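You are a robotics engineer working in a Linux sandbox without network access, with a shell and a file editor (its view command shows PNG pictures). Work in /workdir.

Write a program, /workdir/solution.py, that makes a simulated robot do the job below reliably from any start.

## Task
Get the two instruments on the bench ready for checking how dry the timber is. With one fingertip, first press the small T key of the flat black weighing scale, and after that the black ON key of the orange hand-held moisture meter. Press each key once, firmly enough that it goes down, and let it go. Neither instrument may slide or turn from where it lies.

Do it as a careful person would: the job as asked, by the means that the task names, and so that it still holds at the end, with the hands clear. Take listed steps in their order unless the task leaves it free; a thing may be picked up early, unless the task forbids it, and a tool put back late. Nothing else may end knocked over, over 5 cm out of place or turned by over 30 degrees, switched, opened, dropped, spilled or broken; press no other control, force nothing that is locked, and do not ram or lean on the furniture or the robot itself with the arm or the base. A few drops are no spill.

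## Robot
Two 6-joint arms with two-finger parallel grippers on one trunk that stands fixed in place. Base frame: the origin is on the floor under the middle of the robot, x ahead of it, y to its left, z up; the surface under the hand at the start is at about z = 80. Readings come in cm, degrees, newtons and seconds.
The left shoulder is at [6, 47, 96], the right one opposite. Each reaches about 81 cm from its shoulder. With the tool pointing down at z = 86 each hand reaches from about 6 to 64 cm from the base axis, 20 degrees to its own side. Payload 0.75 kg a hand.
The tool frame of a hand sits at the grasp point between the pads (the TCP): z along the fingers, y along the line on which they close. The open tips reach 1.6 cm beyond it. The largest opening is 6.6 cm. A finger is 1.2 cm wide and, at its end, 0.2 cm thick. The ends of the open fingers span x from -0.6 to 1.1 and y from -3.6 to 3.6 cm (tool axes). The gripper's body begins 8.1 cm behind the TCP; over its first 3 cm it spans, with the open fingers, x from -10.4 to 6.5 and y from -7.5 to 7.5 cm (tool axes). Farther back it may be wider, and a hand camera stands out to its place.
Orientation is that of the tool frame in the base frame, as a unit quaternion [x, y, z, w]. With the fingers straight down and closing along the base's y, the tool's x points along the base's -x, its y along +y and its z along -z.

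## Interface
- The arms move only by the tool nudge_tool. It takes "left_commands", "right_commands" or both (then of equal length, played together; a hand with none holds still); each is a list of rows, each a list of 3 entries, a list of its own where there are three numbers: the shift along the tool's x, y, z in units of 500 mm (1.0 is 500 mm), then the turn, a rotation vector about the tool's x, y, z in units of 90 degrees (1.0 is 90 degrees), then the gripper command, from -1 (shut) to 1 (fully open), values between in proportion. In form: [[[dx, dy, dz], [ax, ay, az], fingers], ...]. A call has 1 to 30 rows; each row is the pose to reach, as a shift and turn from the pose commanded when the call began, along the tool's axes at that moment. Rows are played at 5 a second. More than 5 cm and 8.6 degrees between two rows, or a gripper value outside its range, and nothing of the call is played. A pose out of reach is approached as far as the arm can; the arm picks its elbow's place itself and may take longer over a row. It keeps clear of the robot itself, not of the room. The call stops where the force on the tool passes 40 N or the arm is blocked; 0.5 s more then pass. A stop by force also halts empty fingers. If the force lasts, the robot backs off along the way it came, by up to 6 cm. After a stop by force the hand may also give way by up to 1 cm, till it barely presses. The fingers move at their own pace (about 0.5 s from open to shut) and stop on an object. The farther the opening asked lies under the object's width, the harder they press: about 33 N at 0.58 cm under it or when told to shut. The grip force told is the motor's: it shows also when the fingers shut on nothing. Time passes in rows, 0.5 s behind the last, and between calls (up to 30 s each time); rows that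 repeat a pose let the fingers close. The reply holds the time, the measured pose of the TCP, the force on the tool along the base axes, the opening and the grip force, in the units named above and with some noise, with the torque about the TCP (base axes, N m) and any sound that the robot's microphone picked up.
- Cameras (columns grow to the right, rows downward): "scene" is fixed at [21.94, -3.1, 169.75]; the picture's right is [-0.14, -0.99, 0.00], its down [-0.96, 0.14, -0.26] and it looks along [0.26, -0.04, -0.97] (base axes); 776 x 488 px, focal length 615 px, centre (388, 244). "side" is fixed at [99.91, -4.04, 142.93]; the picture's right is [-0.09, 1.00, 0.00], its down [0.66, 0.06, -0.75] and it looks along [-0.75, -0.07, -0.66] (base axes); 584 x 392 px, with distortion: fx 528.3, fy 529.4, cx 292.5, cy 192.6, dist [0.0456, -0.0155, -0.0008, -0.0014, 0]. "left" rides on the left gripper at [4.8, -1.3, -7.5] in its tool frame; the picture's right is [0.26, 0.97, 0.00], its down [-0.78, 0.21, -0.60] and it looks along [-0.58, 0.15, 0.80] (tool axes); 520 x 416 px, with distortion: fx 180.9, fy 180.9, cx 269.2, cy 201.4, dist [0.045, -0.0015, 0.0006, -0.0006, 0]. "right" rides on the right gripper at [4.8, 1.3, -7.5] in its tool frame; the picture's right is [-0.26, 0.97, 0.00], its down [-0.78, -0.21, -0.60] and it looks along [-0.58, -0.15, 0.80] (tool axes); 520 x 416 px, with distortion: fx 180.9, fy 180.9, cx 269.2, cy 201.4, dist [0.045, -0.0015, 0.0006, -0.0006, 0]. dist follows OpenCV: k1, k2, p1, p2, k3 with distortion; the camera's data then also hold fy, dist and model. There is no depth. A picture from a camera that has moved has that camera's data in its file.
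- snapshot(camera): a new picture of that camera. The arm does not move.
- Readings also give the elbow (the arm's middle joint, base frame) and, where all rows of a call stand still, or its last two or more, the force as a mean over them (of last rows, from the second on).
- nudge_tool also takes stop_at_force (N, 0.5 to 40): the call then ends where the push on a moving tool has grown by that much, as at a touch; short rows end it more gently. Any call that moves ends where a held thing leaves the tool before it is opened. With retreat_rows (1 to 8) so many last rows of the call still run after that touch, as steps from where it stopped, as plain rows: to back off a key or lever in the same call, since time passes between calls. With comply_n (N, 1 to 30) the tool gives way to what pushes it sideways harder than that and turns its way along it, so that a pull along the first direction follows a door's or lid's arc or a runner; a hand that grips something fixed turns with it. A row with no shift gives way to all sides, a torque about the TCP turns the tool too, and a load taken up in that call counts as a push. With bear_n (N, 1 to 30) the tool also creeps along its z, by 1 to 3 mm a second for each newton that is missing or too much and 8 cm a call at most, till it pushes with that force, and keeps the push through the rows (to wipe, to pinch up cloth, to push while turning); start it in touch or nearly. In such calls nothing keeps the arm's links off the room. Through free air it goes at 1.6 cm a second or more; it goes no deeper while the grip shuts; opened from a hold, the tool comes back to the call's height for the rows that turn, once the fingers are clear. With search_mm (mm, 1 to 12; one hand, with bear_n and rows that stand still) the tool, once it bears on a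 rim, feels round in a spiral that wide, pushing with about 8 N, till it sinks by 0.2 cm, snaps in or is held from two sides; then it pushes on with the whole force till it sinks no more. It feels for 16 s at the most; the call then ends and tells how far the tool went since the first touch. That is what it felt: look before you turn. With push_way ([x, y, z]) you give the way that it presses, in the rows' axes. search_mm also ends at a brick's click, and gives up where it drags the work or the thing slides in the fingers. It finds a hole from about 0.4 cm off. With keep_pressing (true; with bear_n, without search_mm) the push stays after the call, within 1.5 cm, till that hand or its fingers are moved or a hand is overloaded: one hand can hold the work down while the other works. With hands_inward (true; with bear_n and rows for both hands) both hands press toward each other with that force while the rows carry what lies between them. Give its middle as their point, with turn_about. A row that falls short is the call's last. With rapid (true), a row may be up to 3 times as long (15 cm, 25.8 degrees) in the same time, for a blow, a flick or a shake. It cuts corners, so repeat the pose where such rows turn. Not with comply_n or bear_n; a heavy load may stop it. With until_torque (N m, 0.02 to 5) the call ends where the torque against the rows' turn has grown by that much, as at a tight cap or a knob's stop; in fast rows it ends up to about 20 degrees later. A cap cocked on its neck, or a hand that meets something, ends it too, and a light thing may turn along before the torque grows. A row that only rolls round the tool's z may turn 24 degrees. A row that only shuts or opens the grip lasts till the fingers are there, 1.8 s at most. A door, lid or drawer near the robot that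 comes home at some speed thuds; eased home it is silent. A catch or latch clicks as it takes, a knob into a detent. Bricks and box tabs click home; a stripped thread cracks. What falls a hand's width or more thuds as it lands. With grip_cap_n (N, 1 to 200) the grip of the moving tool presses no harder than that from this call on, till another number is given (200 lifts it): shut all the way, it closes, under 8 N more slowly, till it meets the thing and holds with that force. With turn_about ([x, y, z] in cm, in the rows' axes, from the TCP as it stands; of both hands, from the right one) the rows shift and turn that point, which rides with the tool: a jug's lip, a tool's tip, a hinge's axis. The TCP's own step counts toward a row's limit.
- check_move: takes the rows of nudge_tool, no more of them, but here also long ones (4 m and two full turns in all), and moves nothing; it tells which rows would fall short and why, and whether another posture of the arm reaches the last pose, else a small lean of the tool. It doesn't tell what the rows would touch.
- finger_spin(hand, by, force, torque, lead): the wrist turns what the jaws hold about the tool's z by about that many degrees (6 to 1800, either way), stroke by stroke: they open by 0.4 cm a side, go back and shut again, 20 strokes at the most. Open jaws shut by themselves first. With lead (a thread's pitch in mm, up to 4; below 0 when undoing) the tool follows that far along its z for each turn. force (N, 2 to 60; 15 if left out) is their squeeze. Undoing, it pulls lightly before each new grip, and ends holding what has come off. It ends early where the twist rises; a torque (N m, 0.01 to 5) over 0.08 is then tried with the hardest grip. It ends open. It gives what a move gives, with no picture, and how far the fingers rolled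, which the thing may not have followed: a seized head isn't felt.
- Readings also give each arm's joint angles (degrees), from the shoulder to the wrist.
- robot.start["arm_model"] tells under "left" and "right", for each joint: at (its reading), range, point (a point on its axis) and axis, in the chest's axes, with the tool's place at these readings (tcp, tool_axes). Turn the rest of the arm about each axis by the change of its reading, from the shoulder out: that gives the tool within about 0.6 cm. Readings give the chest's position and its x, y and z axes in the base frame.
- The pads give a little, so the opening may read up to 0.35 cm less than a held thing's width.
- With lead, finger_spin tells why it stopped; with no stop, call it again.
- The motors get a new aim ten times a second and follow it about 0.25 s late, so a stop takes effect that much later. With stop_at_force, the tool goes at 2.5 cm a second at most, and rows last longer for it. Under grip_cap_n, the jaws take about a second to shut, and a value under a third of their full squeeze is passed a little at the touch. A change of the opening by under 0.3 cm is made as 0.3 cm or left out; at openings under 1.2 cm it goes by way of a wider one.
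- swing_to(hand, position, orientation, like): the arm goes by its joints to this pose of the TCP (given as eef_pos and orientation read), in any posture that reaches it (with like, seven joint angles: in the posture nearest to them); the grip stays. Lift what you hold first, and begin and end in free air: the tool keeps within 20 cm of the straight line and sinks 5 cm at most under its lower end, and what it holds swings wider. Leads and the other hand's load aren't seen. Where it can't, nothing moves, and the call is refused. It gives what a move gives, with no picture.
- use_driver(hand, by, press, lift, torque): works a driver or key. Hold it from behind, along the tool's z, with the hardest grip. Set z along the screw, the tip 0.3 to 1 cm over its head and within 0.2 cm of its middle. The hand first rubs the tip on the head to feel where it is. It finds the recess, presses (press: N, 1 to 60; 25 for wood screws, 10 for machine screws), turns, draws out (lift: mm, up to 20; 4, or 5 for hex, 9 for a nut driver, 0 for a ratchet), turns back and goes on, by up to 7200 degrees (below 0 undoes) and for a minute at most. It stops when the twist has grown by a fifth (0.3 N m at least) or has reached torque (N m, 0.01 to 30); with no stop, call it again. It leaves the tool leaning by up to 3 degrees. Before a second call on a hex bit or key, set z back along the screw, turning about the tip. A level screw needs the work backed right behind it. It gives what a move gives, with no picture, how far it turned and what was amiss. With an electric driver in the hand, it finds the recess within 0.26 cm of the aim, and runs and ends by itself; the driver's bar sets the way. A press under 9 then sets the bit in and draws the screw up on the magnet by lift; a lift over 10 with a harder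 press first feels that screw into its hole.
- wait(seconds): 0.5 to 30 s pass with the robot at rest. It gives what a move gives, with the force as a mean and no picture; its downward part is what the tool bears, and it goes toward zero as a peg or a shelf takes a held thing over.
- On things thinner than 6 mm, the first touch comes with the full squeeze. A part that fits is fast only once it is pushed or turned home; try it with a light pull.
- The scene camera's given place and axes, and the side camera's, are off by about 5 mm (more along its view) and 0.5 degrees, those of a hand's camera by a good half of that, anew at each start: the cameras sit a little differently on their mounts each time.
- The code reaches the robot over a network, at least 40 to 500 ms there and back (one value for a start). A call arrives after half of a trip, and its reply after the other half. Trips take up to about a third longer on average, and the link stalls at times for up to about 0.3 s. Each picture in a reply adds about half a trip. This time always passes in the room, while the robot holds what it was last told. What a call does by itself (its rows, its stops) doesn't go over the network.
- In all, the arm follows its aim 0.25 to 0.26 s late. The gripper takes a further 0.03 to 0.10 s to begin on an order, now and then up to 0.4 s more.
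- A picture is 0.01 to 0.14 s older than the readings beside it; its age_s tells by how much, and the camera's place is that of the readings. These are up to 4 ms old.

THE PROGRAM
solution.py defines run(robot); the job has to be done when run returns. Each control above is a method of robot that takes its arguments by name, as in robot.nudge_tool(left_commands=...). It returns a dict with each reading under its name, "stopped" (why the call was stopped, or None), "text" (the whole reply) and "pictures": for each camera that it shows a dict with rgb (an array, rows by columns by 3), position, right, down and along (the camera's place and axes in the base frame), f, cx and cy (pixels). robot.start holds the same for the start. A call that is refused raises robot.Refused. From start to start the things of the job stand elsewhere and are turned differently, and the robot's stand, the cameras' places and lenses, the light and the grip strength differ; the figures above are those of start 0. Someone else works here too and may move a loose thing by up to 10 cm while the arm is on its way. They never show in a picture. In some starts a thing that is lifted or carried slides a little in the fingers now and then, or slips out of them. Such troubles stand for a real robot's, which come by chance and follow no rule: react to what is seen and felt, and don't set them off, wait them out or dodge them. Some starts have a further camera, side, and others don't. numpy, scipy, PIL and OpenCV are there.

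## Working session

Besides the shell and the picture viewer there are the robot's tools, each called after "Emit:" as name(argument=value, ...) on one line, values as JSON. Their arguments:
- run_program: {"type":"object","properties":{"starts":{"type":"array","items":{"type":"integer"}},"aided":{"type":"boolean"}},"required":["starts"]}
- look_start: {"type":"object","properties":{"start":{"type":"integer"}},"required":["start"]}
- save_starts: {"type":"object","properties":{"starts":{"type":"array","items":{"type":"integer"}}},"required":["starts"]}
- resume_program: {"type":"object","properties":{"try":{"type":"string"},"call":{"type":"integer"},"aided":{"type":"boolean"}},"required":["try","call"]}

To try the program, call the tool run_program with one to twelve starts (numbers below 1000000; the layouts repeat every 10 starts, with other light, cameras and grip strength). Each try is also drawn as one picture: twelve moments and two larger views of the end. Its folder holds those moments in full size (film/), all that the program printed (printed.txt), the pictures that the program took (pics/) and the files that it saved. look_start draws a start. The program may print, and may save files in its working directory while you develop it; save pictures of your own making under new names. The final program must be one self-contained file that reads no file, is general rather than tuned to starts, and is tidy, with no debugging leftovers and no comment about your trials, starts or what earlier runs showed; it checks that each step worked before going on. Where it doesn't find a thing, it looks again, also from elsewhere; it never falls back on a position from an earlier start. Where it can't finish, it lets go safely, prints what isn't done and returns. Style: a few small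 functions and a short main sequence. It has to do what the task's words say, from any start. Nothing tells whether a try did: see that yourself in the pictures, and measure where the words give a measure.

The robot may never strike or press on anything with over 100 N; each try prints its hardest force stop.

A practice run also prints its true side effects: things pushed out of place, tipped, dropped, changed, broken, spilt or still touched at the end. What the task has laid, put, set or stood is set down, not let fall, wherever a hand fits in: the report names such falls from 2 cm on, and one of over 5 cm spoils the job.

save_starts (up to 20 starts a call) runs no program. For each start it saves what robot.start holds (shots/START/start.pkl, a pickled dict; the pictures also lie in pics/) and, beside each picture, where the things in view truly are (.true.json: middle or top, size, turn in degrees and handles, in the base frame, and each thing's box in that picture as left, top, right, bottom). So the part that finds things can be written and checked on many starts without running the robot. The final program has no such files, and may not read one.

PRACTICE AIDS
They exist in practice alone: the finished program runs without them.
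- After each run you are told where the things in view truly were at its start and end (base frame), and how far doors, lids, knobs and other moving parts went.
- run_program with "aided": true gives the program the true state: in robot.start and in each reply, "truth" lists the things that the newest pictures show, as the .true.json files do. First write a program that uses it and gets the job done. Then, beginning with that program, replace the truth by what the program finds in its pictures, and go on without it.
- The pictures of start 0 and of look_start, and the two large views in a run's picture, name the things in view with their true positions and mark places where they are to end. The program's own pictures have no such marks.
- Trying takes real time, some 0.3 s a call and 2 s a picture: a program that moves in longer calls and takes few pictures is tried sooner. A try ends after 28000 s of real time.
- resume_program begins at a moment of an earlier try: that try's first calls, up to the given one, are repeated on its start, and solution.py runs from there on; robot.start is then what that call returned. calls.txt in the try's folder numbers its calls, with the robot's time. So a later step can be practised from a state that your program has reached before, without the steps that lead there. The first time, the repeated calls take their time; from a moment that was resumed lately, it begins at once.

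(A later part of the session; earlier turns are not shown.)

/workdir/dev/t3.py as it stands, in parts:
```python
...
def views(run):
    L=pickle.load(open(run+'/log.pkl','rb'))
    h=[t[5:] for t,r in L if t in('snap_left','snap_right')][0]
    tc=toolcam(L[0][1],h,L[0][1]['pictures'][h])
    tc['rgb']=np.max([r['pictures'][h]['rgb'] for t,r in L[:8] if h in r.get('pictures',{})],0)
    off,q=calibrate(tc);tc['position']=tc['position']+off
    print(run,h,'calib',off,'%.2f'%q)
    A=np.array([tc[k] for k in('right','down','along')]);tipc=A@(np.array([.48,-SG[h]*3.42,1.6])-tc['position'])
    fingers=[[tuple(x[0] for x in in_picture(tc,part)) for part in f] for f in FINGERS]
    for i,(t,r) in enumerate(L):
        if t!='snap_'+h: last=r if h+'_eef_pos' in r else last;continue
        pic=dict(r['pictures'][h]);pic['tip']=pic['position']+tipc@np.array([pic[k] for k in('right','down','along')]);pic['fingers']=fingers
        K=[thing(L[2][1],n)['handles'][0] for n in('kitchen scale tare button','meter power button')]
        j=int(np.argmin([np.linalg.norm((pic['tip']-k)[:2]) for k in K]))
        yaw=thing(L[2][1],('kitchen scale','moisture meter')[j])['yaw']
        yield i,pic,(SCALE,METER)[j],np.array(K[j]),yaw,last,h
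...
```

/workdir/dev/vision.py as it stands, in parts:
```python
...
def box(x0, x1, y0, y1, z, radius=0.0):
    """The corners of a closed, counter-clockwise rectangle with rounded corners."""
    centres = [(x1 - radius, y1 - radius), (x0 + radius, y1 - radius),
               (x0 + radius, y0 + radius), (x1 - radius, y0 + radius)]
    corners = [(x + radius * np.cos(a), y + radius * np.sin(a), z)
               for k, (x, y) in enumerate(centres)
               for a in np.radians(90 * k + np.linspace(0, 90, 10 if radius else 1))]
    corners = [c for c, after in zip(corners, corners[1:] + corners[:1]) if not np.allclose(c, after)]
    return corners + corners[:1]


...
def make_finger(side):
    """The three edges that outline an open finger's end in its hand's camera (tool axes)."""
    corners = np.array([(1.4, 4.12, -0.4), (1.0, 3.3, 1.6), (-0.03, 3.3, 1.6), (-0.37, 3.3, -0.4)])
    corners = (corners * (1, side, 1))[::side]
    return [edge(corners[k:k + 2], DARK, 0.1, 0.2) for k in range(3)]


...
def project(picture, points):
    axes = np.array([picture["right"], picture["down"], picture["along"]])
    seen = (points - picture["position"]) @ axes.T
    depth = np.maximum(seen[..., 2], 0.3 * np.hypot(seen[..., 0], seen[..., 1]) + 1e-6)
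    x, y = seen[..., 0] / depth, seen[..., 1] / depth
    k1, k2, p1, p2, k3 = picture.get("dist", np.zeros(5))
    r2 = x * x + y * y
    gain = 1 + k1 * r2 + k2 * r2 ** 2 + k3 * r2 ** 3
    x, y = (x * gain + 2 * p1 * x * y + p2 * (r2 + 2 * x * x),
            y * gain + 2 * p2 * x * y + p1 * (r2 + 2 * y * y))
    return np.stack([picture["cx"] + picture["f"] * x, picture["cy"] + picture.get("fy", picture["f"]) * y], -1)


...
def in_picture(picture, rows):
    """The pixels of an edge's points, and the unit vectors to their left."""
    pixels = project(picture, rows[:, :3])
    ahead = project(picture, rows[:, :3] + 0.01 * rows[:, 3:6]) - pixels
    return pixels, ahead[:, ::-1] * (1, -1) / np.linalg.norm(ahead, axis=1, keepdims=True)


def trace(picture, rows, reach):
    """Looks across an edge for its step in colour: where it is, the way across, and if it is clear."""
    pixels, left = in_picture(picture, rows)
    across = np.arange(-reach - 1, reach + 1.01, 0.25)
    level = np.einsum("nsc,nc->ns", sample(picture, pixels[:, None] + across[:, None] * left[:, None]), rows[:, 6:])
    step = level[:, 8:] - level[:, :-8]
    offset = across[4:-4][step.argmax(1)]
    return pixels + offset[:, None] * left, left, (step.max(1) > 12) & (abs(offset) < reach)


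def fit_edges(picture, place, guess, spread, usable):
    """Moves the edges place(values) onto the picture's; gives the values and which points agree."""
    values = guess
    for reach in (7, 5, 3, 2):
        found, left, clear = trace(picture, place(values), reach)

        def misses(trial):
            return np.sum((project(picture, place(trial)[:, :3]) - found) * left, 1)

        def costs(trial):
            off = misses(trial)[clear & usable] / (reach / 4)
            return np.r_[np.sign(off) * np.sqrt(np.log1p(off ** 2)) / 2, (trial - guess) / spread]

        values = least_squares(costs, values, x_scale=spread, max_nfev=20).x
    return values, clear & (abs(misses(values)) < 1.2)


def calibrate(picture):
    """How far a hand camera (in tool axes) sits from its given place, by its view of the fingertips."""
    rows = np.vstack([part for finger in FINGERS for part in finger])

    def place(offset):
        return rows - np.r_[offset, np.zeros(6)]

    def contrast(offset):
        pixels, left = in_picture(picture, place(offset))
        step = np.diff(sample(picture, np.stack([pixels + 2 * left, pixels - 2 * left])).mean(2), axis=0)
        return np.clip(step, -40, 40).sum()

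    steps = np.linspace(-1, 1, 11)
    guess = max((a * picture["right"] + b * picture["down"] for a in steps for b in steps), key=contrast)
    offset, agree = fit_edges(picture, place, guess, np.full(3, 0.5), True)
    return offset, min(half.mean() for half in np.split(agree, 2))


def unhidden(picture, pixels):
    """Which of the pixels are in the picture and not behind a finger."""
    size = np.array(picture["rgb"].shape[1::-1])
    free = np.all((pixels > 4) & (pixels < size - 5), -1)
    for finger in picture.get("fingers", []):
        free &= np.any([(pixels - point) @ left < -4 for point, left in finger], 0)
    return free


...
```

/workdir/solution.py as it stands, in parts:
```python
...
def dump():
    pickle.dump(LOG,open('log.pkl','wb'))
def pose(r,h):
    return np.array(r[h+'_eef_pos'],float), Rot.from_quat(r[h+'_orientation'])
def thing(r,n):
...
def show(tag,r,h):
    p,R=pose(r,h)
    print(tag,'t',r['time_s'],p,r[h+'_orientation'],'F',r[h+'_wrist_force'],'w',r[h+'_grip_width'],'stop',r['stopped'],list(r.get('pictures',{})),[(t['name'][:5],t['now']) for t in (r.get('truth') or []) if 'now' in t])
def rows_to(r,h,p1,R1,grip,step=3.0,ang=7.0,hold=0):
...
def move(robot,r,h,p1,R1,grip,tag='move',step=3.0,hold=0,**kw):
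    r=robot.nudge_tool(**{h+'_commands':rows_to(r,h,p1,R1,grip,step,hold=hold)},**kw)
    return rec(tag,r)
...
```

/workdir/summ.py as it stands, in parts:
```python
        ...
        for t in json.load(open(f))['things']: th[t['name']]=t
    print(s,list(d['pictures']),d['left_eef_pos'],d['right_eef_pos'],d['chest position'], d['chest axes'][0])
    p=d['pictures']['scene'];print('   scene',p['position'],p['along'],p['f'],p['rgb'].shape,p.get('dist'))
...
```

```bash
cd /workdir && cat > dev/main.py <<'E'
"""Presses the scale's T key, then the moisture meter's ON key, with one fingertip.

The fixed cameras give rough places. The hand camera then fits each instrument's outline, key and
display and steers the tip of one open finger over the key. The press and its release turn the
shoulder alone, so that the other joints' friction cannot drag the instrument.
Lengths are in cm, forces in N.
"""
from dataclasses import dataclass

import cv2
import numpy as np
from scipy.optimize import least_squares
from scipy.spatial.transform import Rotation

UP = np.array([0.0, 0.0, 1.0])
BENCH = np.array([42.0, 0.0, 80.0])    # the middle of the bench top within reach
HAND_DOWN = Rotation.from_quat([0, 1, 0, 0])
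WRIST = np.array([0.0, 0.0, -20.0])    # tool axes
EASY_REACH, FULL_REACH = 55.0, 57.0    # shoulder to wrist; a straighter arm is hard to control
SHOULDER_STIFFNESS = 20000.0           # N cm per radian
STANDOFF, HOVER = 3.0, 0.8             # the fingertip's heights over a key
KEY_TRAVEL = 0.2
ATTEMPTS = 6


class Trouble(Exception):
    """A step did not work."""


# ---------------------------------------------------------------- shapes
# An edge is a table of rows: point, tangent, and the mix of R, G, B that is
# higher on its left than on its right.

LIGHT, DARK = (0.33, 0.34, 0.33), (-0.33, -0.34, -0.33)
NOT_WOOD, ORANGE, NOT_ORANGE = (-1.0, 0.0, 0.5), (1.0, -1.0, 0.0), (-0.5, 0.0, 0.5)


def edge(corners, colour, spacing, margin=0.0):
    rows = []
    for a, b in zip(np.array(corners[:-1], float), np.array(corners[1:], float)):
        length = np.linalg.norm(b - a)
        span = length - 2 * margin
        count = max(1, round(span / spacing))
        for along in margin + span * (np.arange(count) + 0.5) / count:
            rows.append([*(a + (b - a) * along / length), *((b - a) / length), *colour])
    return np.array(rows)


def box(x0, x1, y0, y1, z, radius=0.0):
    """The corners of a closed, counter-clockwise rectangle with rounded corners."""
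    centres = [(x1 - radius, y1 - radius), (x0 + radius, y1 - radius),
               (x0 + radius, y0 + radius), (x1 - radius, y0 + radius)]
    corners = [(x + radius * np.cos(a), y + radius * np.sin(a), z)
               for k, (x, y) in enumerate(centres)
               for a in np.radians(90 * k + np.linspace(0, 90, 10 if radius else 1))]
    corners = [c for c, after in zip(corners, corners[1:] + corners[:1]) if not np.allclose(c, after)]
    return corners + corners[:1]


@dataclass
class Instrument:
    """How it is pressed, and its look from above, measured from the middle of its key's top."""
    name: str
    key: str
    key_height: float  # over the bench
    lean: float        # of the hand, in degrees: it keeps the other finger off the neighbours
    force: float
    window: tuple      # the part that is searched for: x0, x1, y0, y1
    paint: list        # (corners, RGB), in the order of painting
    edges: dict


def make_scale():
    body, display = box(-14, 3, -2.4, 19.6, -0.44, 2.08), box(-8.53, -2.48, -1.25, 1.2, -0.29)
    stem, bar = box(-0.12, 0.12, -0.5, 0.3, 0), box(-0.4, 0.4, 0.28, 0.48, 0)
    paint = [(body, (42, 40, 42)), (display, (160, 178, 160)), (box(-7, -4.1, -0.6, 0.9, 0), (105, 118, 105)),
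             (stem, (235, 235, 235)), (bar, (235, 235, 235))]
    letter = [edge(line, LIGHT, 0.08, 0.1) for line in (stem[1:3], stem[3:], bar[:2])]
    edges = {"key": np.vstack(letter), "display": edge(display, LIGHT, 0.2, 0.15), "body": edge(body, NOT_WOOD, 0.6)}
    return Instrument("scale", "T", 2.1, 35, 12, (-10.5, 3.3, -2.7, 3.0), paint, edges)


def make_meter():
    body, display = box(-2.26, 8.7, -2.35, 2.35, -0.75, 0.7), box(4.48, 6.29, -1.6, 1.6, -0.18)
    key = box(-0.89, 0.89, -0.89, 0.89, -0.07, 0.89)
    paint = [(box(8, 9.8, -2, 2, 0), (42, 40, 42)), (body, (222, 108, 36)),
             (display, (168, 186, 170)), (key, (70, 70, 75))]
    edges = {"key": edge(key, NOT_ORANGE, 0.2), "display": edge(display, NOT_ORANGE, 0.2, 0.15),
             "body": edge(body[9:30], ORANGE, 0.4)}
    return Instrument("moisture meter", "ON", 2.4, 20, 9, (-3.2, 10.5, -3.6, 3.6), paint, edges)


def make_finger(side):
    """The three edges that outline an open finger's end in its hand's camera (tool axes)."""
    corners = np.array([(1.22, 4.33, -0.4), (0.81, 3.53, 1.6), (0.81, 3.3, 1.6), (-0.17, 3.3, 1.6), (-0.52, 3.3, -0.4)])
    return [edge((corners[k:k + 2] * (1, side, 1))[::side], DARK, 0.1, 0.2) for k in (0, 2, 3)]


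SCALE, METER = make_scale(), make_meter()
FINGERS = [make_finger(1), make_finger(-1)]
FINGERTIP = np.array([0.32, 3.53, 1.6])

# ---------------------------------------------------------------- seeing
# An instrument's pose is its key's x, y, z, its yaw, and the small tilt about
# x and y by which the camera's data are off. A spread is the doubt in each.

ROUGH = np.array([1.0, 1.0, 0.7, 0.1, 0.06, 0.06])
CLOSE = np.array([0.3, 0.3, 0.3, 0.03, 0.02, 0.02])
FIXED_CAMERA = np.array([0.5, 0.5, 0.5, 0.1, 0.02, 0.02])


def project(picture, points):
    axes = np.array([picture["right"], picture["down"], picture["along"]])
    seen = (points - picture["position"]) @ axes.T
    depth = np.maximum(seen[..., 2], 0.3 * np.hypot(seen[..., 0], seen[..., 1]) + 1e-6)
    x, y = seen[..., 0] / depth, seen[..., 1] / depth
    k1, k2, p1, p2, k3 = picture.get("dist", np.zeros(5))
    r2 = x * x + y * y
    gain = 1 + k1 * r2 + k2 * r2 ** 2 + k3 * r2 ** 3
    x, y = (x * gain + 2 * p1 * x * y + p2 * (r2 + 2 * x * x),
            y * gain + 2 * p2 * x * y + p1 * (r2 + 2 * y * y))
    return np.stack([picture["cx"] + picture["f"] * x, picture["cy"] + picture.get("fy", picture["f"]) * y], -1)


def sample(picture, pixels):
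    smooth = cv2.GaussianBlur(picture["rgb"].astype(np.float32), (0, 0), 0.6)
    return cv2.remap(smooth, pixels.astype(np.float32), None, cv2.INTER_LINEAR, borderValue=(128, 128, 128))


def in_picture(picture, rows):
    """The pixels of an edge's points, and the unit vectors to their left."""
    pixels = project(picture, rows[:, :3])
    ahead = project(picture, rows[:, :3] + 0.01 * rows[:, 3:6]) - pixels
    return pixels, ahead[:, ::-1] * (1, -1) / np.linalg.norm(ahead, axis=1, keepdims=True)


def trace(picture, rows, reach):
    """Looks across an edge for its step in colour: where it is, the way across, and if it is clear."""
    pixels, left = in_picture(picture, rows)
    across = np.arange(-reach - 1, reach + 1.01, 0.25)
    level = np.einsum("nsc,nc->ns", sample(picture, pixels[:, None] + across[:, None] * left[:, None]), rows[:, 6:])
    step = level[:, 8:] - level[:, :-8]
    offset = across[4:-4][step.argmax(1)]
    return pixels + offset[:, None] * left, left, (step.max(1) > 12) & (abs(offset) < reach)


def fit_edges(picture, place, guess, spread, usable):
    """Moves the edges place(values) onto the picture's; gives the values and which points agree."""
    values = guess
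    for reach in (7, 5, 3, 2):
        found, left, clear = trace(picture, place(values), reach)

        def misses(trial):
            return np.sum((project(picture, place(trial)[:, :3]) - found) * left, 1)

        def costs(trial):
            off = misses(trial)[clear & usable] / (reach / 4)
            return np.r_[np.sign(off) * np.sqrt(np.log1p(off ** 2)) / 2, (trial - guess) / spread]

        values = least_squares(costs, values, x_scale=spread, max_nfev=20).x
    return values, clear & (abs(misses(values)) < 1.2)


def mount_error(picture):
    """How far a hand camera (in tool axes) sits from its given place, by its view of the fingertips."""
    rows = np.vstack([part for finger in FINGERS for part in finger])

    def place(offset):
        return rows - np.r_[offset, np.zeros(6)]

    def contrast(offset):
        pixels, left = in_picture(picture, place(offset))
        step = np.diff(sample(picture, np.stack([pixels + 2 * left, pixels - 2 * left])).mean(2), axis=0)
        return np.clip(step, -40, 40).sum()

    steps = np.linspace(-1, 1, 11)
    guess = max((a * picture["right"] + b * picture["down"] for a in steps for b in steps), key=contrast)
    offset, agree = fit_edges(picture, place, guess, np.full(3, 0.5), True)
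    if min(half.mean() for half in np.split(agree, 2)) < 0.6:
        raise Trouble("the fingertips cannot be made out")
    return offset


def unhidden(picture, pixels):
    """Which of the pixels are in the picture and not behind a finger."""
    size = np.array(picture["rgb"].shape[1::-1])
    free = np.all((pixels > 4) & (pixels < size - 5), -1)
    for finger in picture.get("fingers", []):
        free &= np.any([(pixels - points[0]) @ lefts[0] < -4 for points, lefts in finger], 0)
    return free


def features(rgb):
    red, green, blue = np.moveaxis(rgb.astype(np.float32), -1, 0)
    return np.dstack([green, 3 * (red - green), 2 * (green - blue)])


def template(thing, cell):
    x0, x1, y0, y1 = thing.window
    drawing = np.full((round((y1 - y0) / cell) * 8, round((x1 - x0) / cell) * 8, 3), (200, 172, 135), np.uint8)
    for corners, colour in thing.paint:
        cv2.fillPoly(drawing, [np.int32((np.array(corners)[:, :2] - (x0, y0)) * 8 / cell)], colour)
    return features(cv2.resize(drawing, None, fx=1 / 8, fy=1 / 8, interpolation=cv2.INTER_AREA))


def candidates(picture, thing, centre, radius, cell=0.25):
    """The few poses round centre where a plan view of the picture looks most like the thing."""
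    half = round((radius + 11) / cell)
    steps = np.arange(-half, half + 1) * cell
    grid = np.dstack([*np.meshgrid(steps, steps), np.zeros((len(steps),) * 2)])
    plan, sought = features(sample(picture, project(picture, centre + grid))), template(thing, cell)
    peaks = []
    for yaw in range(0, 360, 6):
        turned = cv2.warpAffine(plan, cv2.getRotationMatrix2D((half, half), yaw, 1), plan.shape[:2],
                                borderMode=cv2.BORDER_REPLICATE)
        _, score, _, (column, row) = cv2.minMaxLoc(cv2.matchTemplate(turned, sought, cv2.TM_CCOEFF_NORMED))
        key = grid[row, column] - (thing.window[0] + cell / 2, thing.window[2] + cell / 2, 0)
        peaks.append((score, *(centre + Rotation.from_euler("z", yaw, True).apply(key)), np.radians(yaw), 0, 0))
    chosen = []
    for _, *pose in sorted(peaks, reverse=True):
        if all(np.linalg.norm(pose[:2] - other[:2]) > 1.5 for other in chosen):
            chosen.append(np.array(pose))
    return chosen[:4]


def placed(picture, rows, pose):
    """An instrument's edge where the camera's data put it; a hand's camera tilts round its fingertip."""
    pivot = picture.get("tip", pose[:3])
    tilt = Rotation.from_rotvec([*pose[4:], 0]).as_matrix()
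    turn = tilt @ Rotation.from_rotvec(pose[3] * UP).as_matrix()
    return np.hstack([rows[:, :3] @ turn.T + pivot + tilt @ (pose[:3] - pivot), rows[:, 3:6] @ turn.T, rows[:, 6:]])


def fit_pose(picture, thing, guess, spread):
    """The thing's pose near guess, and the share of points that agree: of each part, and of all in view."""
    rows = np.vstack(list(thing.edges.values()))
    part = np.array([name for name, points in thing.edges.items() for _ in points])
    start = placed(picture, rows, guess)
    far_side = np.sum(np.cross(start[:, 3:6], UP) * (picture["position"] - start[:, :3]), 1) < 0
    usable = unhidden(picture, project(picture, start[:, :3])) & ((part != "body") | far_side)
    pose, agree = fit_edges(picture, lambda values: placed(picture, rows, values), guess, spread, usable)
    shares = {name: (agree & usable)[part == name].mean() for name in thing.edges}
    return pose, dict(shares, in_view=agree[usable].sum() / max(usable.sum(), 20))


def recognise(picture, thing, centre, radius):
    """The thing's pose if the picture shows it round centre, else None."""
    for guess in candidates(picture, thing, centre, radius):
        pose, shares = fit_pose(picture, thing, guess, ROUGH if "tip" in picture else FIXED_CAMERA)
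        if shares["key"] + shares["display"] > 1.35:
            return pose
    return None


def shows_digits(picture, pose):
    """Whether the meter's display has dark figures on it."""
    lines = [edge([(x, -1.25, -0.18), (x, 1.25, -0.18)], DARK, 0.08) for x in np.linspace(4.85, 5.9, 12)]
    pixels = project(picture, placed(picture, np.vstack(lines), pose)[:, :3])
    dark, ground = np.percentile(sample(picture, pixels[None]).mean(2), (4, 80))
    return dark < 0.87 * ground


# ---------------------------------------------------------------- the arms


def carried(picture, turn, shift):
    """The picture with its camera's data turned, then shifted."""
    axes = {name: turn.apply(picture[name]) for name in ("right", "down", "along")}
    return {**picture, **axes, "position": turn.apply(picture["position"]) + shift}


class Arm:
    """One arm with its hand held open; it presses with the finger nearer to the shoulder."""

    def __init__(self, robot, side):
        start = robot.start
        self.robot, self.side, self.sign = robot, side, 1 if side == "right" else -1
        self.shoulder = start["chest position"] + np.dot(start["arm_model"][side]["point"][1], start["chest axes"])
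        self.fingertip = FINGERTIP * (1, -self.sign, 1)
        self.read(start)
        self.camera = carried(start["pictures"][side], self.turn.inv(), -self.turn.inv().apply(self.position))

    def read(self, reply):
        self.position = np.array(reply[self.side + "_eef_pos"])
        self.turn = Rotation.from_quat(reply[self.side + "_orientation"])
        self.tip = self.position + self.turn.apply(self.fingertip)

    def look(self):
        """A picture from the hand, which knows where the fingers are in it."""
        return self.sighted(self.robot.snapshot(camera=self.side)["pictures"][self.side])

    def sighted(self, picture):
        self.camera["rgb"] = np.maximum(self.camera["rgb"], picture["rgb"])  # only the fingers stay dark
        offset = mount_error(self.camera)
        camera = carried(self.camera, Rotation.identity(), offset)
        return {**picture, "position": picture["position"] + self.turn.apply(offset), "tip": self.tip,
                "fingers": [[in_picture(camera, part) for part in finger] for finger in FINGERS]}

    def play(self, steps):
        """Plays shifts and rotation vectors (base axes), each from where the hand now is."""
        to_tool = self.turn.inv()
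        rows = [[(to_tool.apply(shift) / 50).tolist(), (to_tool.apply(turn) / (np.pi / 2)).tolist(), 1.0]
                for shift, turn in steps]
        reply = self.robot.nudge_tool(**{self.side + "_commands": rows + rows[-1:]})
        self.read(reply)
        if reply["stopped"]:
            raise Trouble(f"the {self.side} arm was stopped ({reply['stopped']})")

    def move(self, position, turn):
        shift, rotation = position - self.position, (turn * self.turn.inv()).as_rotvec()
        count = min(28, 1 + int(max(np.linalg.norm(shift) / 3, np.degrees(np.linalg.norm(rotation)) / 6)))
        self.play([(shift * share, rotation * share) for share in np.arange(1, count + 1) / count])

    def park(self):
        self.move(self.shoulder + (24, self.sign * 2, 10), HAND_DOWN)

    def radius(self, point):
        return np.linalg.norm((point - self.shoulder)[:2])

    def arc(self, point, drop):
        """Where a turn of the shoulder that lowers the point by drop takes it, and that turn."""
        axis = np.cross(UP, self.position + self.turn.apply(WRIST) - self.shoulder)
        turn = Rotation.from_rotvec(axis / np.linalg.norm(axis) * drop / self.radius(point))
        return self.shoulder + turn.apply(point - self.shoulder), turn

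    def swing(self, drop, step):
        """Lowers the fingertip by drop (or lifts it) with the shoulder alone."""
        count = min(28, 1 + int(abs(drop) / step))
        turns = [self.arc(self.tip, drop * share)[1] for share in np.arange(1, count + 1) / count]
        lever = self.position - self.shoulder
        self.play([(turn.apply(lever) - lever, turn.as_rotvec()) for turn in turns])

    def rise(self):
        """Swings the fingertip up until it is well over the things on the bench."""
        for _ in range(4):
            lacking = BENCH[2] + 8 - self.tip[2]
            if lacking > 0:
                try:
                    self.swing(-lacking - 2 - 20 * self.give(), 1.0)
                except Trouble as trouble:
                    print(trouble)

    def give(self):
        """How far the command must lie under the fingertip for each newton of push."""
        return self.radius(self.tip) ** 2 / SHOULDER_STIFFNESS

    def attitude(self, thing, key):
        """The hand's orientation for a key, and the distance from shoulder to wrist that it takes."""
        out = np.r_[(key - self.shoulder)[:2], 0] / self.radius(key)
        options = []
        for lean in range(15, 48):
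            sin, cos = np.sin(np.radians(lean)), np.cos(np.radians(lean))
            along, across = out * sin - UP * cos, self.sign * (out * cos + UP * sin)
            turn = Rotation.from_matrix(np.column_stack([np.cross(across, along), across, along]))
            reach = np.linalg.norm(key + turn.apply(WRIST - self.fingertip) - self.shoulder)
            options.append((abs(lean - thing.lean) + 20 * max(0, reach - EASY_REACH, 33 - reach), turn, reach))
        return min(options, key=lambda option: option[0])[1:]


# ---------------------------------------------------------------- the job


def views(robot, arms):
    """Pictures of the bench, from one camera and place after another."""
    for camera in ("scene", "side"):
        if camera in robot.start["pictures"]:
            yield robot.snapshot(camera=camera)["pictures"][camera]
    for x, y in ((32, 14), (42, 18), (22, 18)):
        for arm in arms:
            arm.move(np.array([x, -arm.sign * y, BENCH[2] + 26]), HAND_DOWN)
            picture = arm.look()
            arm.park()
            yield picture


def locate(robot, arms, thing):
    """The thing's rough pose; the hands must be parked."""
    for picture in views(robot, arms):
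        pose = recognise(picture, thing, BENCH + thing.key_height * UP, 32)
        if pose is not None:
            return pose
    raise Trouble(f"the {thing.name} is not to be seen")


def survey(arm, thing, pose, distance=13):
    """Looks at the thing from close by, with its key and display clear of the fingers."""
    turn, _ = arm.attitude(thing, pose[:3])
    middle = pose[:3] + np.mean(thing.window[:2]) * np.array([np.cos(pose[3]), np.sin(pose[3]), 0])
    arm.move(middle - turn.apply((2.5, -arm.sign, distance)), turn)
    picture = arm.look()
    pose = recognise(picture, thing, pose[:3], 10)
    if pose is None:
        raise Trouble(f"the {thing.name} is not where it was seen")
    return pose, picture


def follow(picture, thing, pose):
    """The thing's pose in a new picture from the hand."""
    pose, shares = fit_pose(picture, thing, pose, CLOSE)
    if shares["in_view"] < 0.5:
        raise Trouble(f"the {thing.name} is no longer where it was")
    return pose


def aim_error(arm, key):
    """How far from the key's middle the fingertip would come down."""
    return np.linalg.norm((arm.arc(arm.tip, arm.tip[2] - key[2])[0] - key)[:2])


def stand_off(arm, thing, pose):
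    """Steers the fingertip onto the arc that leads down to the key."""
    turn, _ = arm.attitude(thing, pose[:3])
    for count, share in enumerate((0.55, 1, 1, 1, 1, 1)):
        turn = turn if count < 2 else arm.turn
        goal = arm.arc(pose[:3], -STANDOFF)[0]
        arm.move(arm.tip + share * (goal - arm.tip) - turn.apply(arm.fingertip), turn)
        pose = follow(arm.look(), thing, pose)
        if share == 1 and aim_error(arm, pose[:3]) < 0.2:
            break
    return pose


def hover(arm, thing, pose):
    """Brings the fingertip to just over the key, with the shoulder's friction taken up downward."""
    for _ in range(3):
        pose = stand_off(arm, thing, pose)
        for _ in range(5):
            if arm.tip[2] - pose[2] > HOVER + 0.3:
                arm.swing(arm.tip[2] - pose[2] - HOVER, 0.5)
        pose = follow(arm.look(), thing, pose)
        if aim_error(arm, pose[:3]) < 0.35 and arm.tip[2] - pose[2] < 2 * HOVER:
            return pose
        arm.swing(-STANDOFF, 1.0)
    raise Trouble(f"the fingertip could not be set over the {thing.key} key")


def push(arm, thing, pose, force):
    """Presses the key and lets it go; tells if the fingertip was seen and felt to bear on it."""
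    height, asked = arm.tip[2], 0.0
    drop = height - pose[2] + KEY_TRAVEL + force * arm.give()
    for _ in range(3):
        arm.swing(drop, 0.4)
        asked += drop
        felt = (asked - (height - arm.tip[2])) / arm.give()
        if felt > 0.75 * force:
            break
        drop = (force - felt) * arm.give() + 0.1
    picture = arm.look()
    arm.rise()
    pose, shares = fit_pose(picture, thing, pose, CLOSE)
    off = picture["tip"] - pose[:3]
    print(f"{thing.key} key: {felt:.0f} N, {np.hypot(*off[:2]):.2f} cm from its middle, {-off[2]:.2f} cm down")
    return felt > 0.5 * force and shares["in_view"] > 0.35 and np.hypot(*off[:2]) < 0.9 and abs(off[2]) < 0.8


def run(robot):
    arms = [Arm(robot, side) for side in ("left", "right")]
    for arm in arms:
        arm.park()
    todo = [SCALE, METER]
    poses = {thing.name: locate(robot, arms, thing) for thing in todo}
    arm = min(arms, key=lambda arm: max(arm.radius(pose[:3]) for pose in poses.values()))
    for thing in todo:
        pose, picture = survey(arm, thing, poses[thing.name])
        pose = hover(arm, thing, pose)
        print(push(arm, thing, pose, thing.force))
        pose, picture = survey(arm, thing, pose)
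        if thing is METER:
            print("digits", shows_digits(picture, pose))
    arm.park()
E
cat > dev/spy.py <<'E'


# ---- development harness
import pickle, time, traceback
LOG=[];OUT=[]
np.set_printoptions(precision=2,suppress=True,linewidth=200)
class Spy:
    def __init__(s,robot):
        s.r=robot;s.start=robot.start;s.Refused=robot.Refused;LOG.append(('start',robot.start))
    def nudge_tool(s,**k):
        r=s.r.nudge_tool(**k);LOG.append(('move',r));h=list(k)[0][:-9]
        import sys
        f=sys._getframe(1);names=[]
        while f and len(names)<3: f=f.f_back;names.append(f.f_code.co_name)
        F=np.array(r[h+'_wrist_force'])
        OUT.append('%5.1f %s %s n=%d p %s F %s |F| %.0f w %.2f J %s %s %s'%(r['time_s'],h[0],'<'.join(names[:2]),len(k[h+'_commands']),np.array(r[h+'_eef_pos']),F,np.linalg.norm(F),r[h+'_grip_width'],[r[h+'_joint angles'][i] for i in (1,3,5)],r['stopped'] or '',[(t['now'],t['centre'][:2]) for t in r.get('truth') or [] if t['name'] in('kitchen scale tare button','meter power button')]))
        return r
    def snapshot(s,camera):
        r=s.r.snapshot(camera=camera);LOG.append(('snap_'+camera,r));return r
_fit=fit_pose
def fit_pose(picture,thing,guess,spread):
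    pose,sh=_fit(picture,thing,guess,spread)
    LOG.append(('fit',dict(picture=picture,thing=thing.name,guess=guess,spread=spread,pose=pose,shares=sh)))
    OUT.append('        fit[%d] %s pose %s yaw %.1f tilt %s d %s tip-key %s %s'%(len(LOG)-1,thing.key,pose[:3],np.degrees(pose[3]),np.degrees(pose[4:]).round(1),(pose-guess)[:3],picture['tip']-pose[:3] if 'tip' in picture else '',' '.join('%.2f'%v for v in sh.values())))
    return pose,sh
_aim=aim_error
def aim_error(arm,key):
    e=_aim(arm,key);OUT.append('        aim %.2f'%e);return e
_run=run
def run(robot):
    try: _run(Spy(robot))
    except Exception: print(traceback.format_exc()[-600:])
    pickle.dump(LOG,open('log.pkl','wb'));open('steps.txt','w').write('\n'.join(OUT)+'\n');LOG.clear();OUT.clear()
E
cat dev/main.py dev/spy.py > solution.py && python3 -c "import solution"
```

```text
(no output)
```

Emit:
run_program(starts=[0,8,3], aided=true)

```text
start 0: the program ran to its end; ended at 47 s after 33 calls; force stops 0; side effects: none; picture: runs/007_start0/film.png
truly, at the start (base frame, cm): kitchen scale tare button middle [56.5, -23.6, 81.9], slid to -0.0 (shut 0.0, open 0.2); meter power button middle [46.0, 8.2, 82.3], slid to -0.0 (shut 0.0, open 0.2); kitchen scale middle [51.0, -15.0, 80.9], turned 0.0 degrees; moisture meter middle [44.0, 4.6, 81.1], turned -119.0 degrees; paint brush middle [56.5, -34.0, 80.7], turned -88.0 degrees; medium sanding block middle [67.9, 10.0, 81.3], turned -5.0 degrees; coarse sanding block middle [67.5, 18.5, 81.3], turned -3.0 degrees; wax tin lid middle [64.0, -38.0, 83.2], turned -90.0 degrees; wax tin middle [64.0, -38.0, 81.7], turned -90.0 degrees; fine sanding block middle [68.3, 1.5, 81.3], turned -1.0 degrees; oak bowl middle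 [73.0, -22.0, 82.9], turned -90.0 degrees
truly, at the end (base frame, cm): kitchen scale tare button middle [56.5, -23.6, 81.9], slid to -0.0 (shut 0.0, open 0.2); meter power button middle [46.1, 8.4, 82.3], slid to -0.0 (shut 0.0, open 0.2); kitchen scale middle [51.0, -15.0, 80.9], turned 0.0 degrees; moisture meter middle [44.1, 4.7, 81.1], turned -118.0 degrees; paint brush middle [56.5, -34.0, 80.7], turned -88.0 degrees; wax tin lid middle [64.0, -38.0, 83.2], turned -90.0 degrees; parting tool middle [58.2, 67.0, 81.7], turned 89.0 degrees; wax tin middle [64.0, -38.0, 81.7], turned -90.0 degrees; bowl gouge middle [65.8, 54.0, 81.7], turned 91.0 degrees
truly, parts that move: kitchen scale tare button slides from 0 (shut) to 2 (open) mm: -0 at the start, -0 to 2 on the way, -0 at the end; meter power button slides from 0 (shut) to 2 (open) mm: -0 at the start, -0 to 1.5 on the way, -0 at the end
T key: 12 N, 0.30 cm from its middle, 0.24 cm down
True
ON key: 9 N, 0.22 cm from its middle, 0.36 cm down
True
digits True

start 8: the program ran to its end; ended at 55 s after 31 calls; force stops 0; side effects: none; picture: runs/007_start8/film.png
truly, at the start (base frame, cm): kitchen scale tare button middle [35.7, -16.2, 81.9], slid to -0.0 (shut 0.0, open 0.2); meter power button middle [34.0, 18.2, 82.3], slid to -0.0 (shut 0.0, open 0.2); kitchen scale middle [32.9, -6.4, 80.9], turned -17.0 degrees; moisture meter middle [35.4, 22.1, 81.1], turned 71.0 degrees; paint brush middle [51.5, -24.0, 80.7], turned -88.0 degrees; wax tin lid middle [59.0, -28.0, 83.2], turned -90.0 degrees; wax tin middle [59.0, -28.0, 81.7], turned -90.0 degrees; oak bowl middle [68.0, -12.0, 82.9], turned -90.0 degrees; medium sanding block middle [62.9, 20.0, 81.3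], turned -5.0 degrees; fine sanding block middle [63.3, 11.5, 81.3], turned -1.0 degrees; coarse sanding block middle [62.5, 28.5, 81.3], turned -3.0 degrees
truly, at the end (base frame, cm): kitchen scale tare button middle [35.7, -16.2, 81.9], slid to -0.0 (shut 0.0, open 0.2); meter power button middle [34.1, 18.4, 82.3], slid to -0.0 (shut 0.0, open 0.2); kitchen scale middle [32.9, -6.4, 80.9], turned -17.0 degrees; moisture meter middle [35.5, 22.3, 81.1], turned 70.0 degrees; paint brush middle [51.5, -24.0, 80.7], turned -88.0 degrees; wax tin lid middle [59.0, -28.0, 83.2], turned -90.0 degrees; wax tin middle [59.0, -28.0, 81.7], turned -90.0 degrees; bowl gouge middle [60.9, 64.0, 81.7], turned 91.0 degrees; coarse sanding block middle [62.5, 28.5, 81.3], turned -3.0 degrees; parting tool middle [53.2, 77.0, 81.7], turned 89.0 degrees
truly, parts that move: kitchen scale tare button slides from 0 (shut) to 2 (open) mm: -0 at the start, -0 to 2 on the way, -0 at the end; meter power button slides from 0 (shut) to 2 (open) mm: -0 at the start, -0 to 1.5 on the way, -0 at the end
T key: 12 N, 0.27 cm from its middle, 0.26 cm down
True
ON key: 9 N, 0.27 cm from its middle, 0.27 cm down
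True
digits True

start 3: the program ran to its end; ended at 56 s after 39 calls; force stops 0; side effects: none; picture: runs/007_start3/film.png
truly, at the start (base frame, cm): kitchen scale tare button middle [28.0, -16.6, 81.9], slid to -0.0 (shut 0.0, open 0.2); meter power button middle [37.7, 4.1, 82.3], slid to -0.0 (shut 0.0, open 0.2); kitchen scale middle [36.5, -10.9, 80.9], turned -89.0 degrees; moisture meter middle [35.2, 7.5, 81.1], turned 126.0 degrees; paint brush middle [51.5, -29.0, 80.7], turned -88.0 degrees; fine sanding block middle [63.3, 6.5, 81.3], turned -1.0 degrees; medium sanding block middle [62.9, 15.0, 81.3], turned -5.0 degrees; wax tin lid middle [59.0, -33.0, 83.2], turned -90.0 degrees; wax tin middle [59.0, -33.0, 81.7], turned -90.0 degrees; coarse sanding block middle [62.5, 23.5, 81.3], turned -3.0 degrees; felt buffer middle [73.5, 11.0, 82.4], turned -90.0 degrees; oak bowl middle [68.0, -17.0, 82.9], turned -90.0 degrees; wax stick middle [71.5, 23.0, 81.0], turned -82.0 degrees; felt wax block middle [70.0, -32.5, 81.1]
truly, at the end (base frame, cm): kitchen scale tare button middle [28.0, -16.6, 81.9], slid to -0.0 (shut 0.0, open 0.2); meter power button middle [37.8, 4.2, 82.3], slid to -0.0 (shut 0.0, open 0.2); kitchen scale middle [36.5, -10.9, 80.9], turned -89.0 degrees; moisture meter middle [35.3, 7.6, 81.1], turned 126.0 degrees; paint brush middle [51.5, -29.0, 80.7], turned -88.0 degrees; wax tin lid middle [59.0, -33.0, 83.2], turned -90.0 degrees; wax tin middle [59.0, -33.0, 81.7], turned -90.0 degrees; bowl gouge middle [60.8, 59.0, 81.7], turned 91.0 degrees; parting tool middle [53.1, 72.0, 81.7], turned 89.0 degrees
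truly, parts that move: kitchen scale tare button slides from 0 (shut) to 2 (open) mm: -0 at the start, -0 to 2 on the way, -0 at the end; meter power button slides from 0 (shut) to 2 (open) mm: -0 at the start, -0 to 1.5 on the way, -0 at the end
T key: 13 N, 0.03 cm from its middle, 0.15 cm down
True
ON key: 10 N, 0.31 cm from its middle, 0.10 cm down
True
digits True
```

```bash
cd /workdir && cut -c1-235 runs/007_start8/steps.txt
```

```text
  2.9 l move<park n=11 p [ 30.05  45.12 105.73] F [13.6 -1.4  7. ] |F| 15 w 6.60 J [-21.9, 112.6, 90.0]  [(-0.0, [35.7, -16.2]), (-0.0, [34.0, 18.2])]
  6.4 r move<park n=13 p [ 30.21 -44.96 105.8 ] F [12.9  1.8  4.1] |F| 14 w 6.60 J [-21.7, 112.3, 89.9]  [(-0.0, [35.7, -16.2]), (-0.0, [34.0, 18.2])]
        fit[4] T pose [ 35.84 -17.85  81.26] yaw 343.5 tilt [-0.8  0.2] d [ 0.29 -0.05 -0.84] tip-key  1.00 1.00 0.70 1.00
        fit[6] ON pose [33.88 16.44 82.23] yaw 70.6 tilt [-0.3  0.3] d [ 0.26  0.24 -0.17] tip-key  1.00 1.00 0.10 1.00
 12.9 r move<survey n=11 p [ 29.61 -23.32  93.3 ] F [1.4 0.2 8.5] |F| 9 w 6.60 J [-16.5, 140.4, 21.5]  [(-0.0, [35.7, -16.2]), (-0.0, [34.0, 18.2])]
        fit[9] T pose [ 35.85 -16.08  82.04] yaw 341.9 tilt [ 0.8 -0.2] d [-0.52 -0.24  0.78] tip-key [-7.87 -8.41  7.93] 1.00 1.00 0.27 0.99
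 15.4 r move<stand_off n=4 p [ 33.62 -18.45  90.  ] F [-9.6 -8.9  2.2] |F| 13 w 6.60 J [-0.4, 131.1, 15.2]  [(-0.0, [35.7, -16.2]), (-0.0, [34.0, 18.2])]
        fit[12] T pose [ 35.71 -16.08  82.07] yaw 341.9 tilt [ 0.9 -0.2] d [-0.13  0.    0.03] tip-key [-3.71 -3.62  4.62] 1.00 1.00 0.31 1.00
 17.6 r move<stand_off n=4 p [ 37.88 -14.26  88.57] F [-10.3  -8.9   1. ] |F| 14 w 6.60 J [10.6, 119.8, 14.4]  [(-0.0, [35.7, -16.2]), (-0.0, [34.0, 18.2])]
        fit[15] T pose [ 35.63 -16.04  82.08] yaw 342.0 tilt [ 1.2 -0.2] d [-0.08  0.04  0.01] tip-key [0.65 0.59 3.15] 1.00 0.78 0.31 1.00
        aim 0.06
 20.3 r swing<hover n=6 p [ 37.78 -14.49  86.16] F [-9.1 -7.6  3.3] |F| 12 w 6.60 J [13.9, 119.5, 14.2]  [(-0.0, [35.7, -16.2]), (-0.0, [34.0, 18.2])]
        fit[18] T pose [ 35.62 -16.02  82.09] yaw 342.0 tilt [ 0.8 -0.5] d [-0.01  0.02  0.01] tip-key [0.43 0.24 0.83] 0.17 0.72 0.31 1.00
        aim 0.25
 23.1 r swing<push n=7 p [ 37.72 -14.65  85.06] F [-11.1 -11.   15.5] |F| 22 w 6.58 J [15.4, 119.3, 14.2]  [(0.2, [35.7, -16.2]), (-0.0, [34.0, 18.2])]
 26.7 r swing<rise n=11 p [ 38.52 -13.75  92.98] F [ 1.9  3.8 -7.6] |F| 9 w 6.60 J [5.6, 119.2, 14.5]  [(-0.0, [35.7, -16.2]), (-0.0, [34.0, 18.2])]
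        fit[22] T pose [ 35.68 -15.99  82.13] yaw 342.0 tilt [ 0.7 -0.5] d [0.06 0.03 0.04] tip-key [ 0.27 -0.01 -0.26] 0.00 0.70 0.30 1.00
 28.6 r move<survey n=5 p [ 29.81 -21.23  93.98] F [11.   9.9 -3.3] |F| 15 w 6.60 J [-14.7, 138.1, 20.2]  [(-0.0, [35.7, -16.2]), (-0.0, [34.0, 18.2])]
        fit[25] T pose [ 35.79 -16.1   82.02] yaw 342.1 tilt [ 1.1 -0.1] d [ 0.03 -0.11 -0.07] tip-key [-7.51 -6.27  8.57] 1.00 1.00 0.33 1.00
 32.7 r move<survey n=12 p [33.68 10.34 92.27] F [ -8.5 -18.   -0.3] |F| 20 w 6.60 J [33.4, 80.1, 19.2]  [(-0.0, [35.7, -16.2]), (-0.0, [34.0, 18.2])]
        fit[28] ON pose [34.03 18.21 82.72] yaw 69.3 tilt [1.1 1.3] d [ 0.19 -0.53  0.49] tip-key [-1.11 -8.85  5.87] 1.00 1.00 0.52 1.00
 35.0 r move<stand_off n=3 p [34.38 15.55 90.61] F [-10.8 -23.7  -0.1] |F| 26 w 6.60 J [45.0, 61.8, 26.5]  [(-0.0, [35.7, -16.2]), (-0.0, [34.0, 18.2])]
        fit[31] ON pose [33.95 18.3  82.68] yaw 69.3 tilt [0.9 1.3] d [-0.08  0.09 -0.04] tip-key [-0.36 -3.78  4.26] 1.00 1.00 0.10 1.00
 37.1 r move<stand_off n=3 p [34.98 19.86 89.39] F [-13.  -28.3   0.2] |F| 31 w 6.60 J [58.0, 39.1, 36.3]  [(-0.0, [35.7, -16.2]), (-0.0, [34.0, 18.2])]
        fit[34] ON pose [33.82 18.36 82.65] yaw 69.2 tilt [0.7 1. ] d [-0.12  0.05 -0.04] tip-key [0.36 0.47 3.08] 0.75 1.00 0.00 1.00
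        aim 0.16
 39.7 r swing<hover n=6 p [34.83 19.73 87.2 ] F [-12.3 -28.4   0.7] |F| 31 w 6.60 J [59.7, 39.2, 35.9]  [(-0.0, [35.7, -16.2]), (-0.0, [34.0, 18.2])]
        fit[37] ON pose [33.79 18.4  82.63] yaw 69.1 tilt [0.9 0.9] d [-0.03  0.04 -0.01] tip-key [0.22 0.21 0.94] 0.39 1.00 0.00 1.00
        aim 0.16
 43.1 r swing<push n=10 p [34.91 19.84 86.01] F [ -7.  -16.9  10.3] |F| 21 w 6.51 J [61.4, 38.0, 35.9]  [(-0.0, [35.7, -16.2]), (0.15, [34.1, 18.4])]
 47.4 r swing<rise n=14 p [34.99 20.38 93.42] F [10.3 23.5 -2.4] |F| 26 w 6.60 J [55.6, 37.9, 36.5]  [(-0.0, [35.7, -16.2]), (-0.0, [34.1, 18.4])]
        fit[41] ON pose [33.82 18.64 82.66] yaw 68.9 tilt [1.2 0.8] d [0.03 0.24 0.03] tip-key [ 0.26  0.05 -0.27] 0.39 1.00 0.00 1.00
 49.0 r move<survey n=4 p [33.99 12.84 92.7 ] F [10.6 22.6 -2.9] |F| 25 w 6.60 J [37.7, 71.7, 23.2]  [(-0.0, [35.7, -16.2]), (-0.0, [34.1, 18.4])]
        fit[44] ON pose [34.01 18.49 82.89] yaw 69.1 tilt [0.5 1.3] d [ 0.4  -0.07  0.26] tip-key [-0.78 -6.63  6.12] 1.00 1.00 0.54 1.00
 55.0 r move<park n=21 p [ 29.9  -45.47 105.46] F [ 2.3  0.9 -8.1] |F| 8 w 6.60 J [-22.3, 113.5, 89.3]  [(-0.0, [35.7, -16.2]), (-0.0, [34.1, 18.4])]
```

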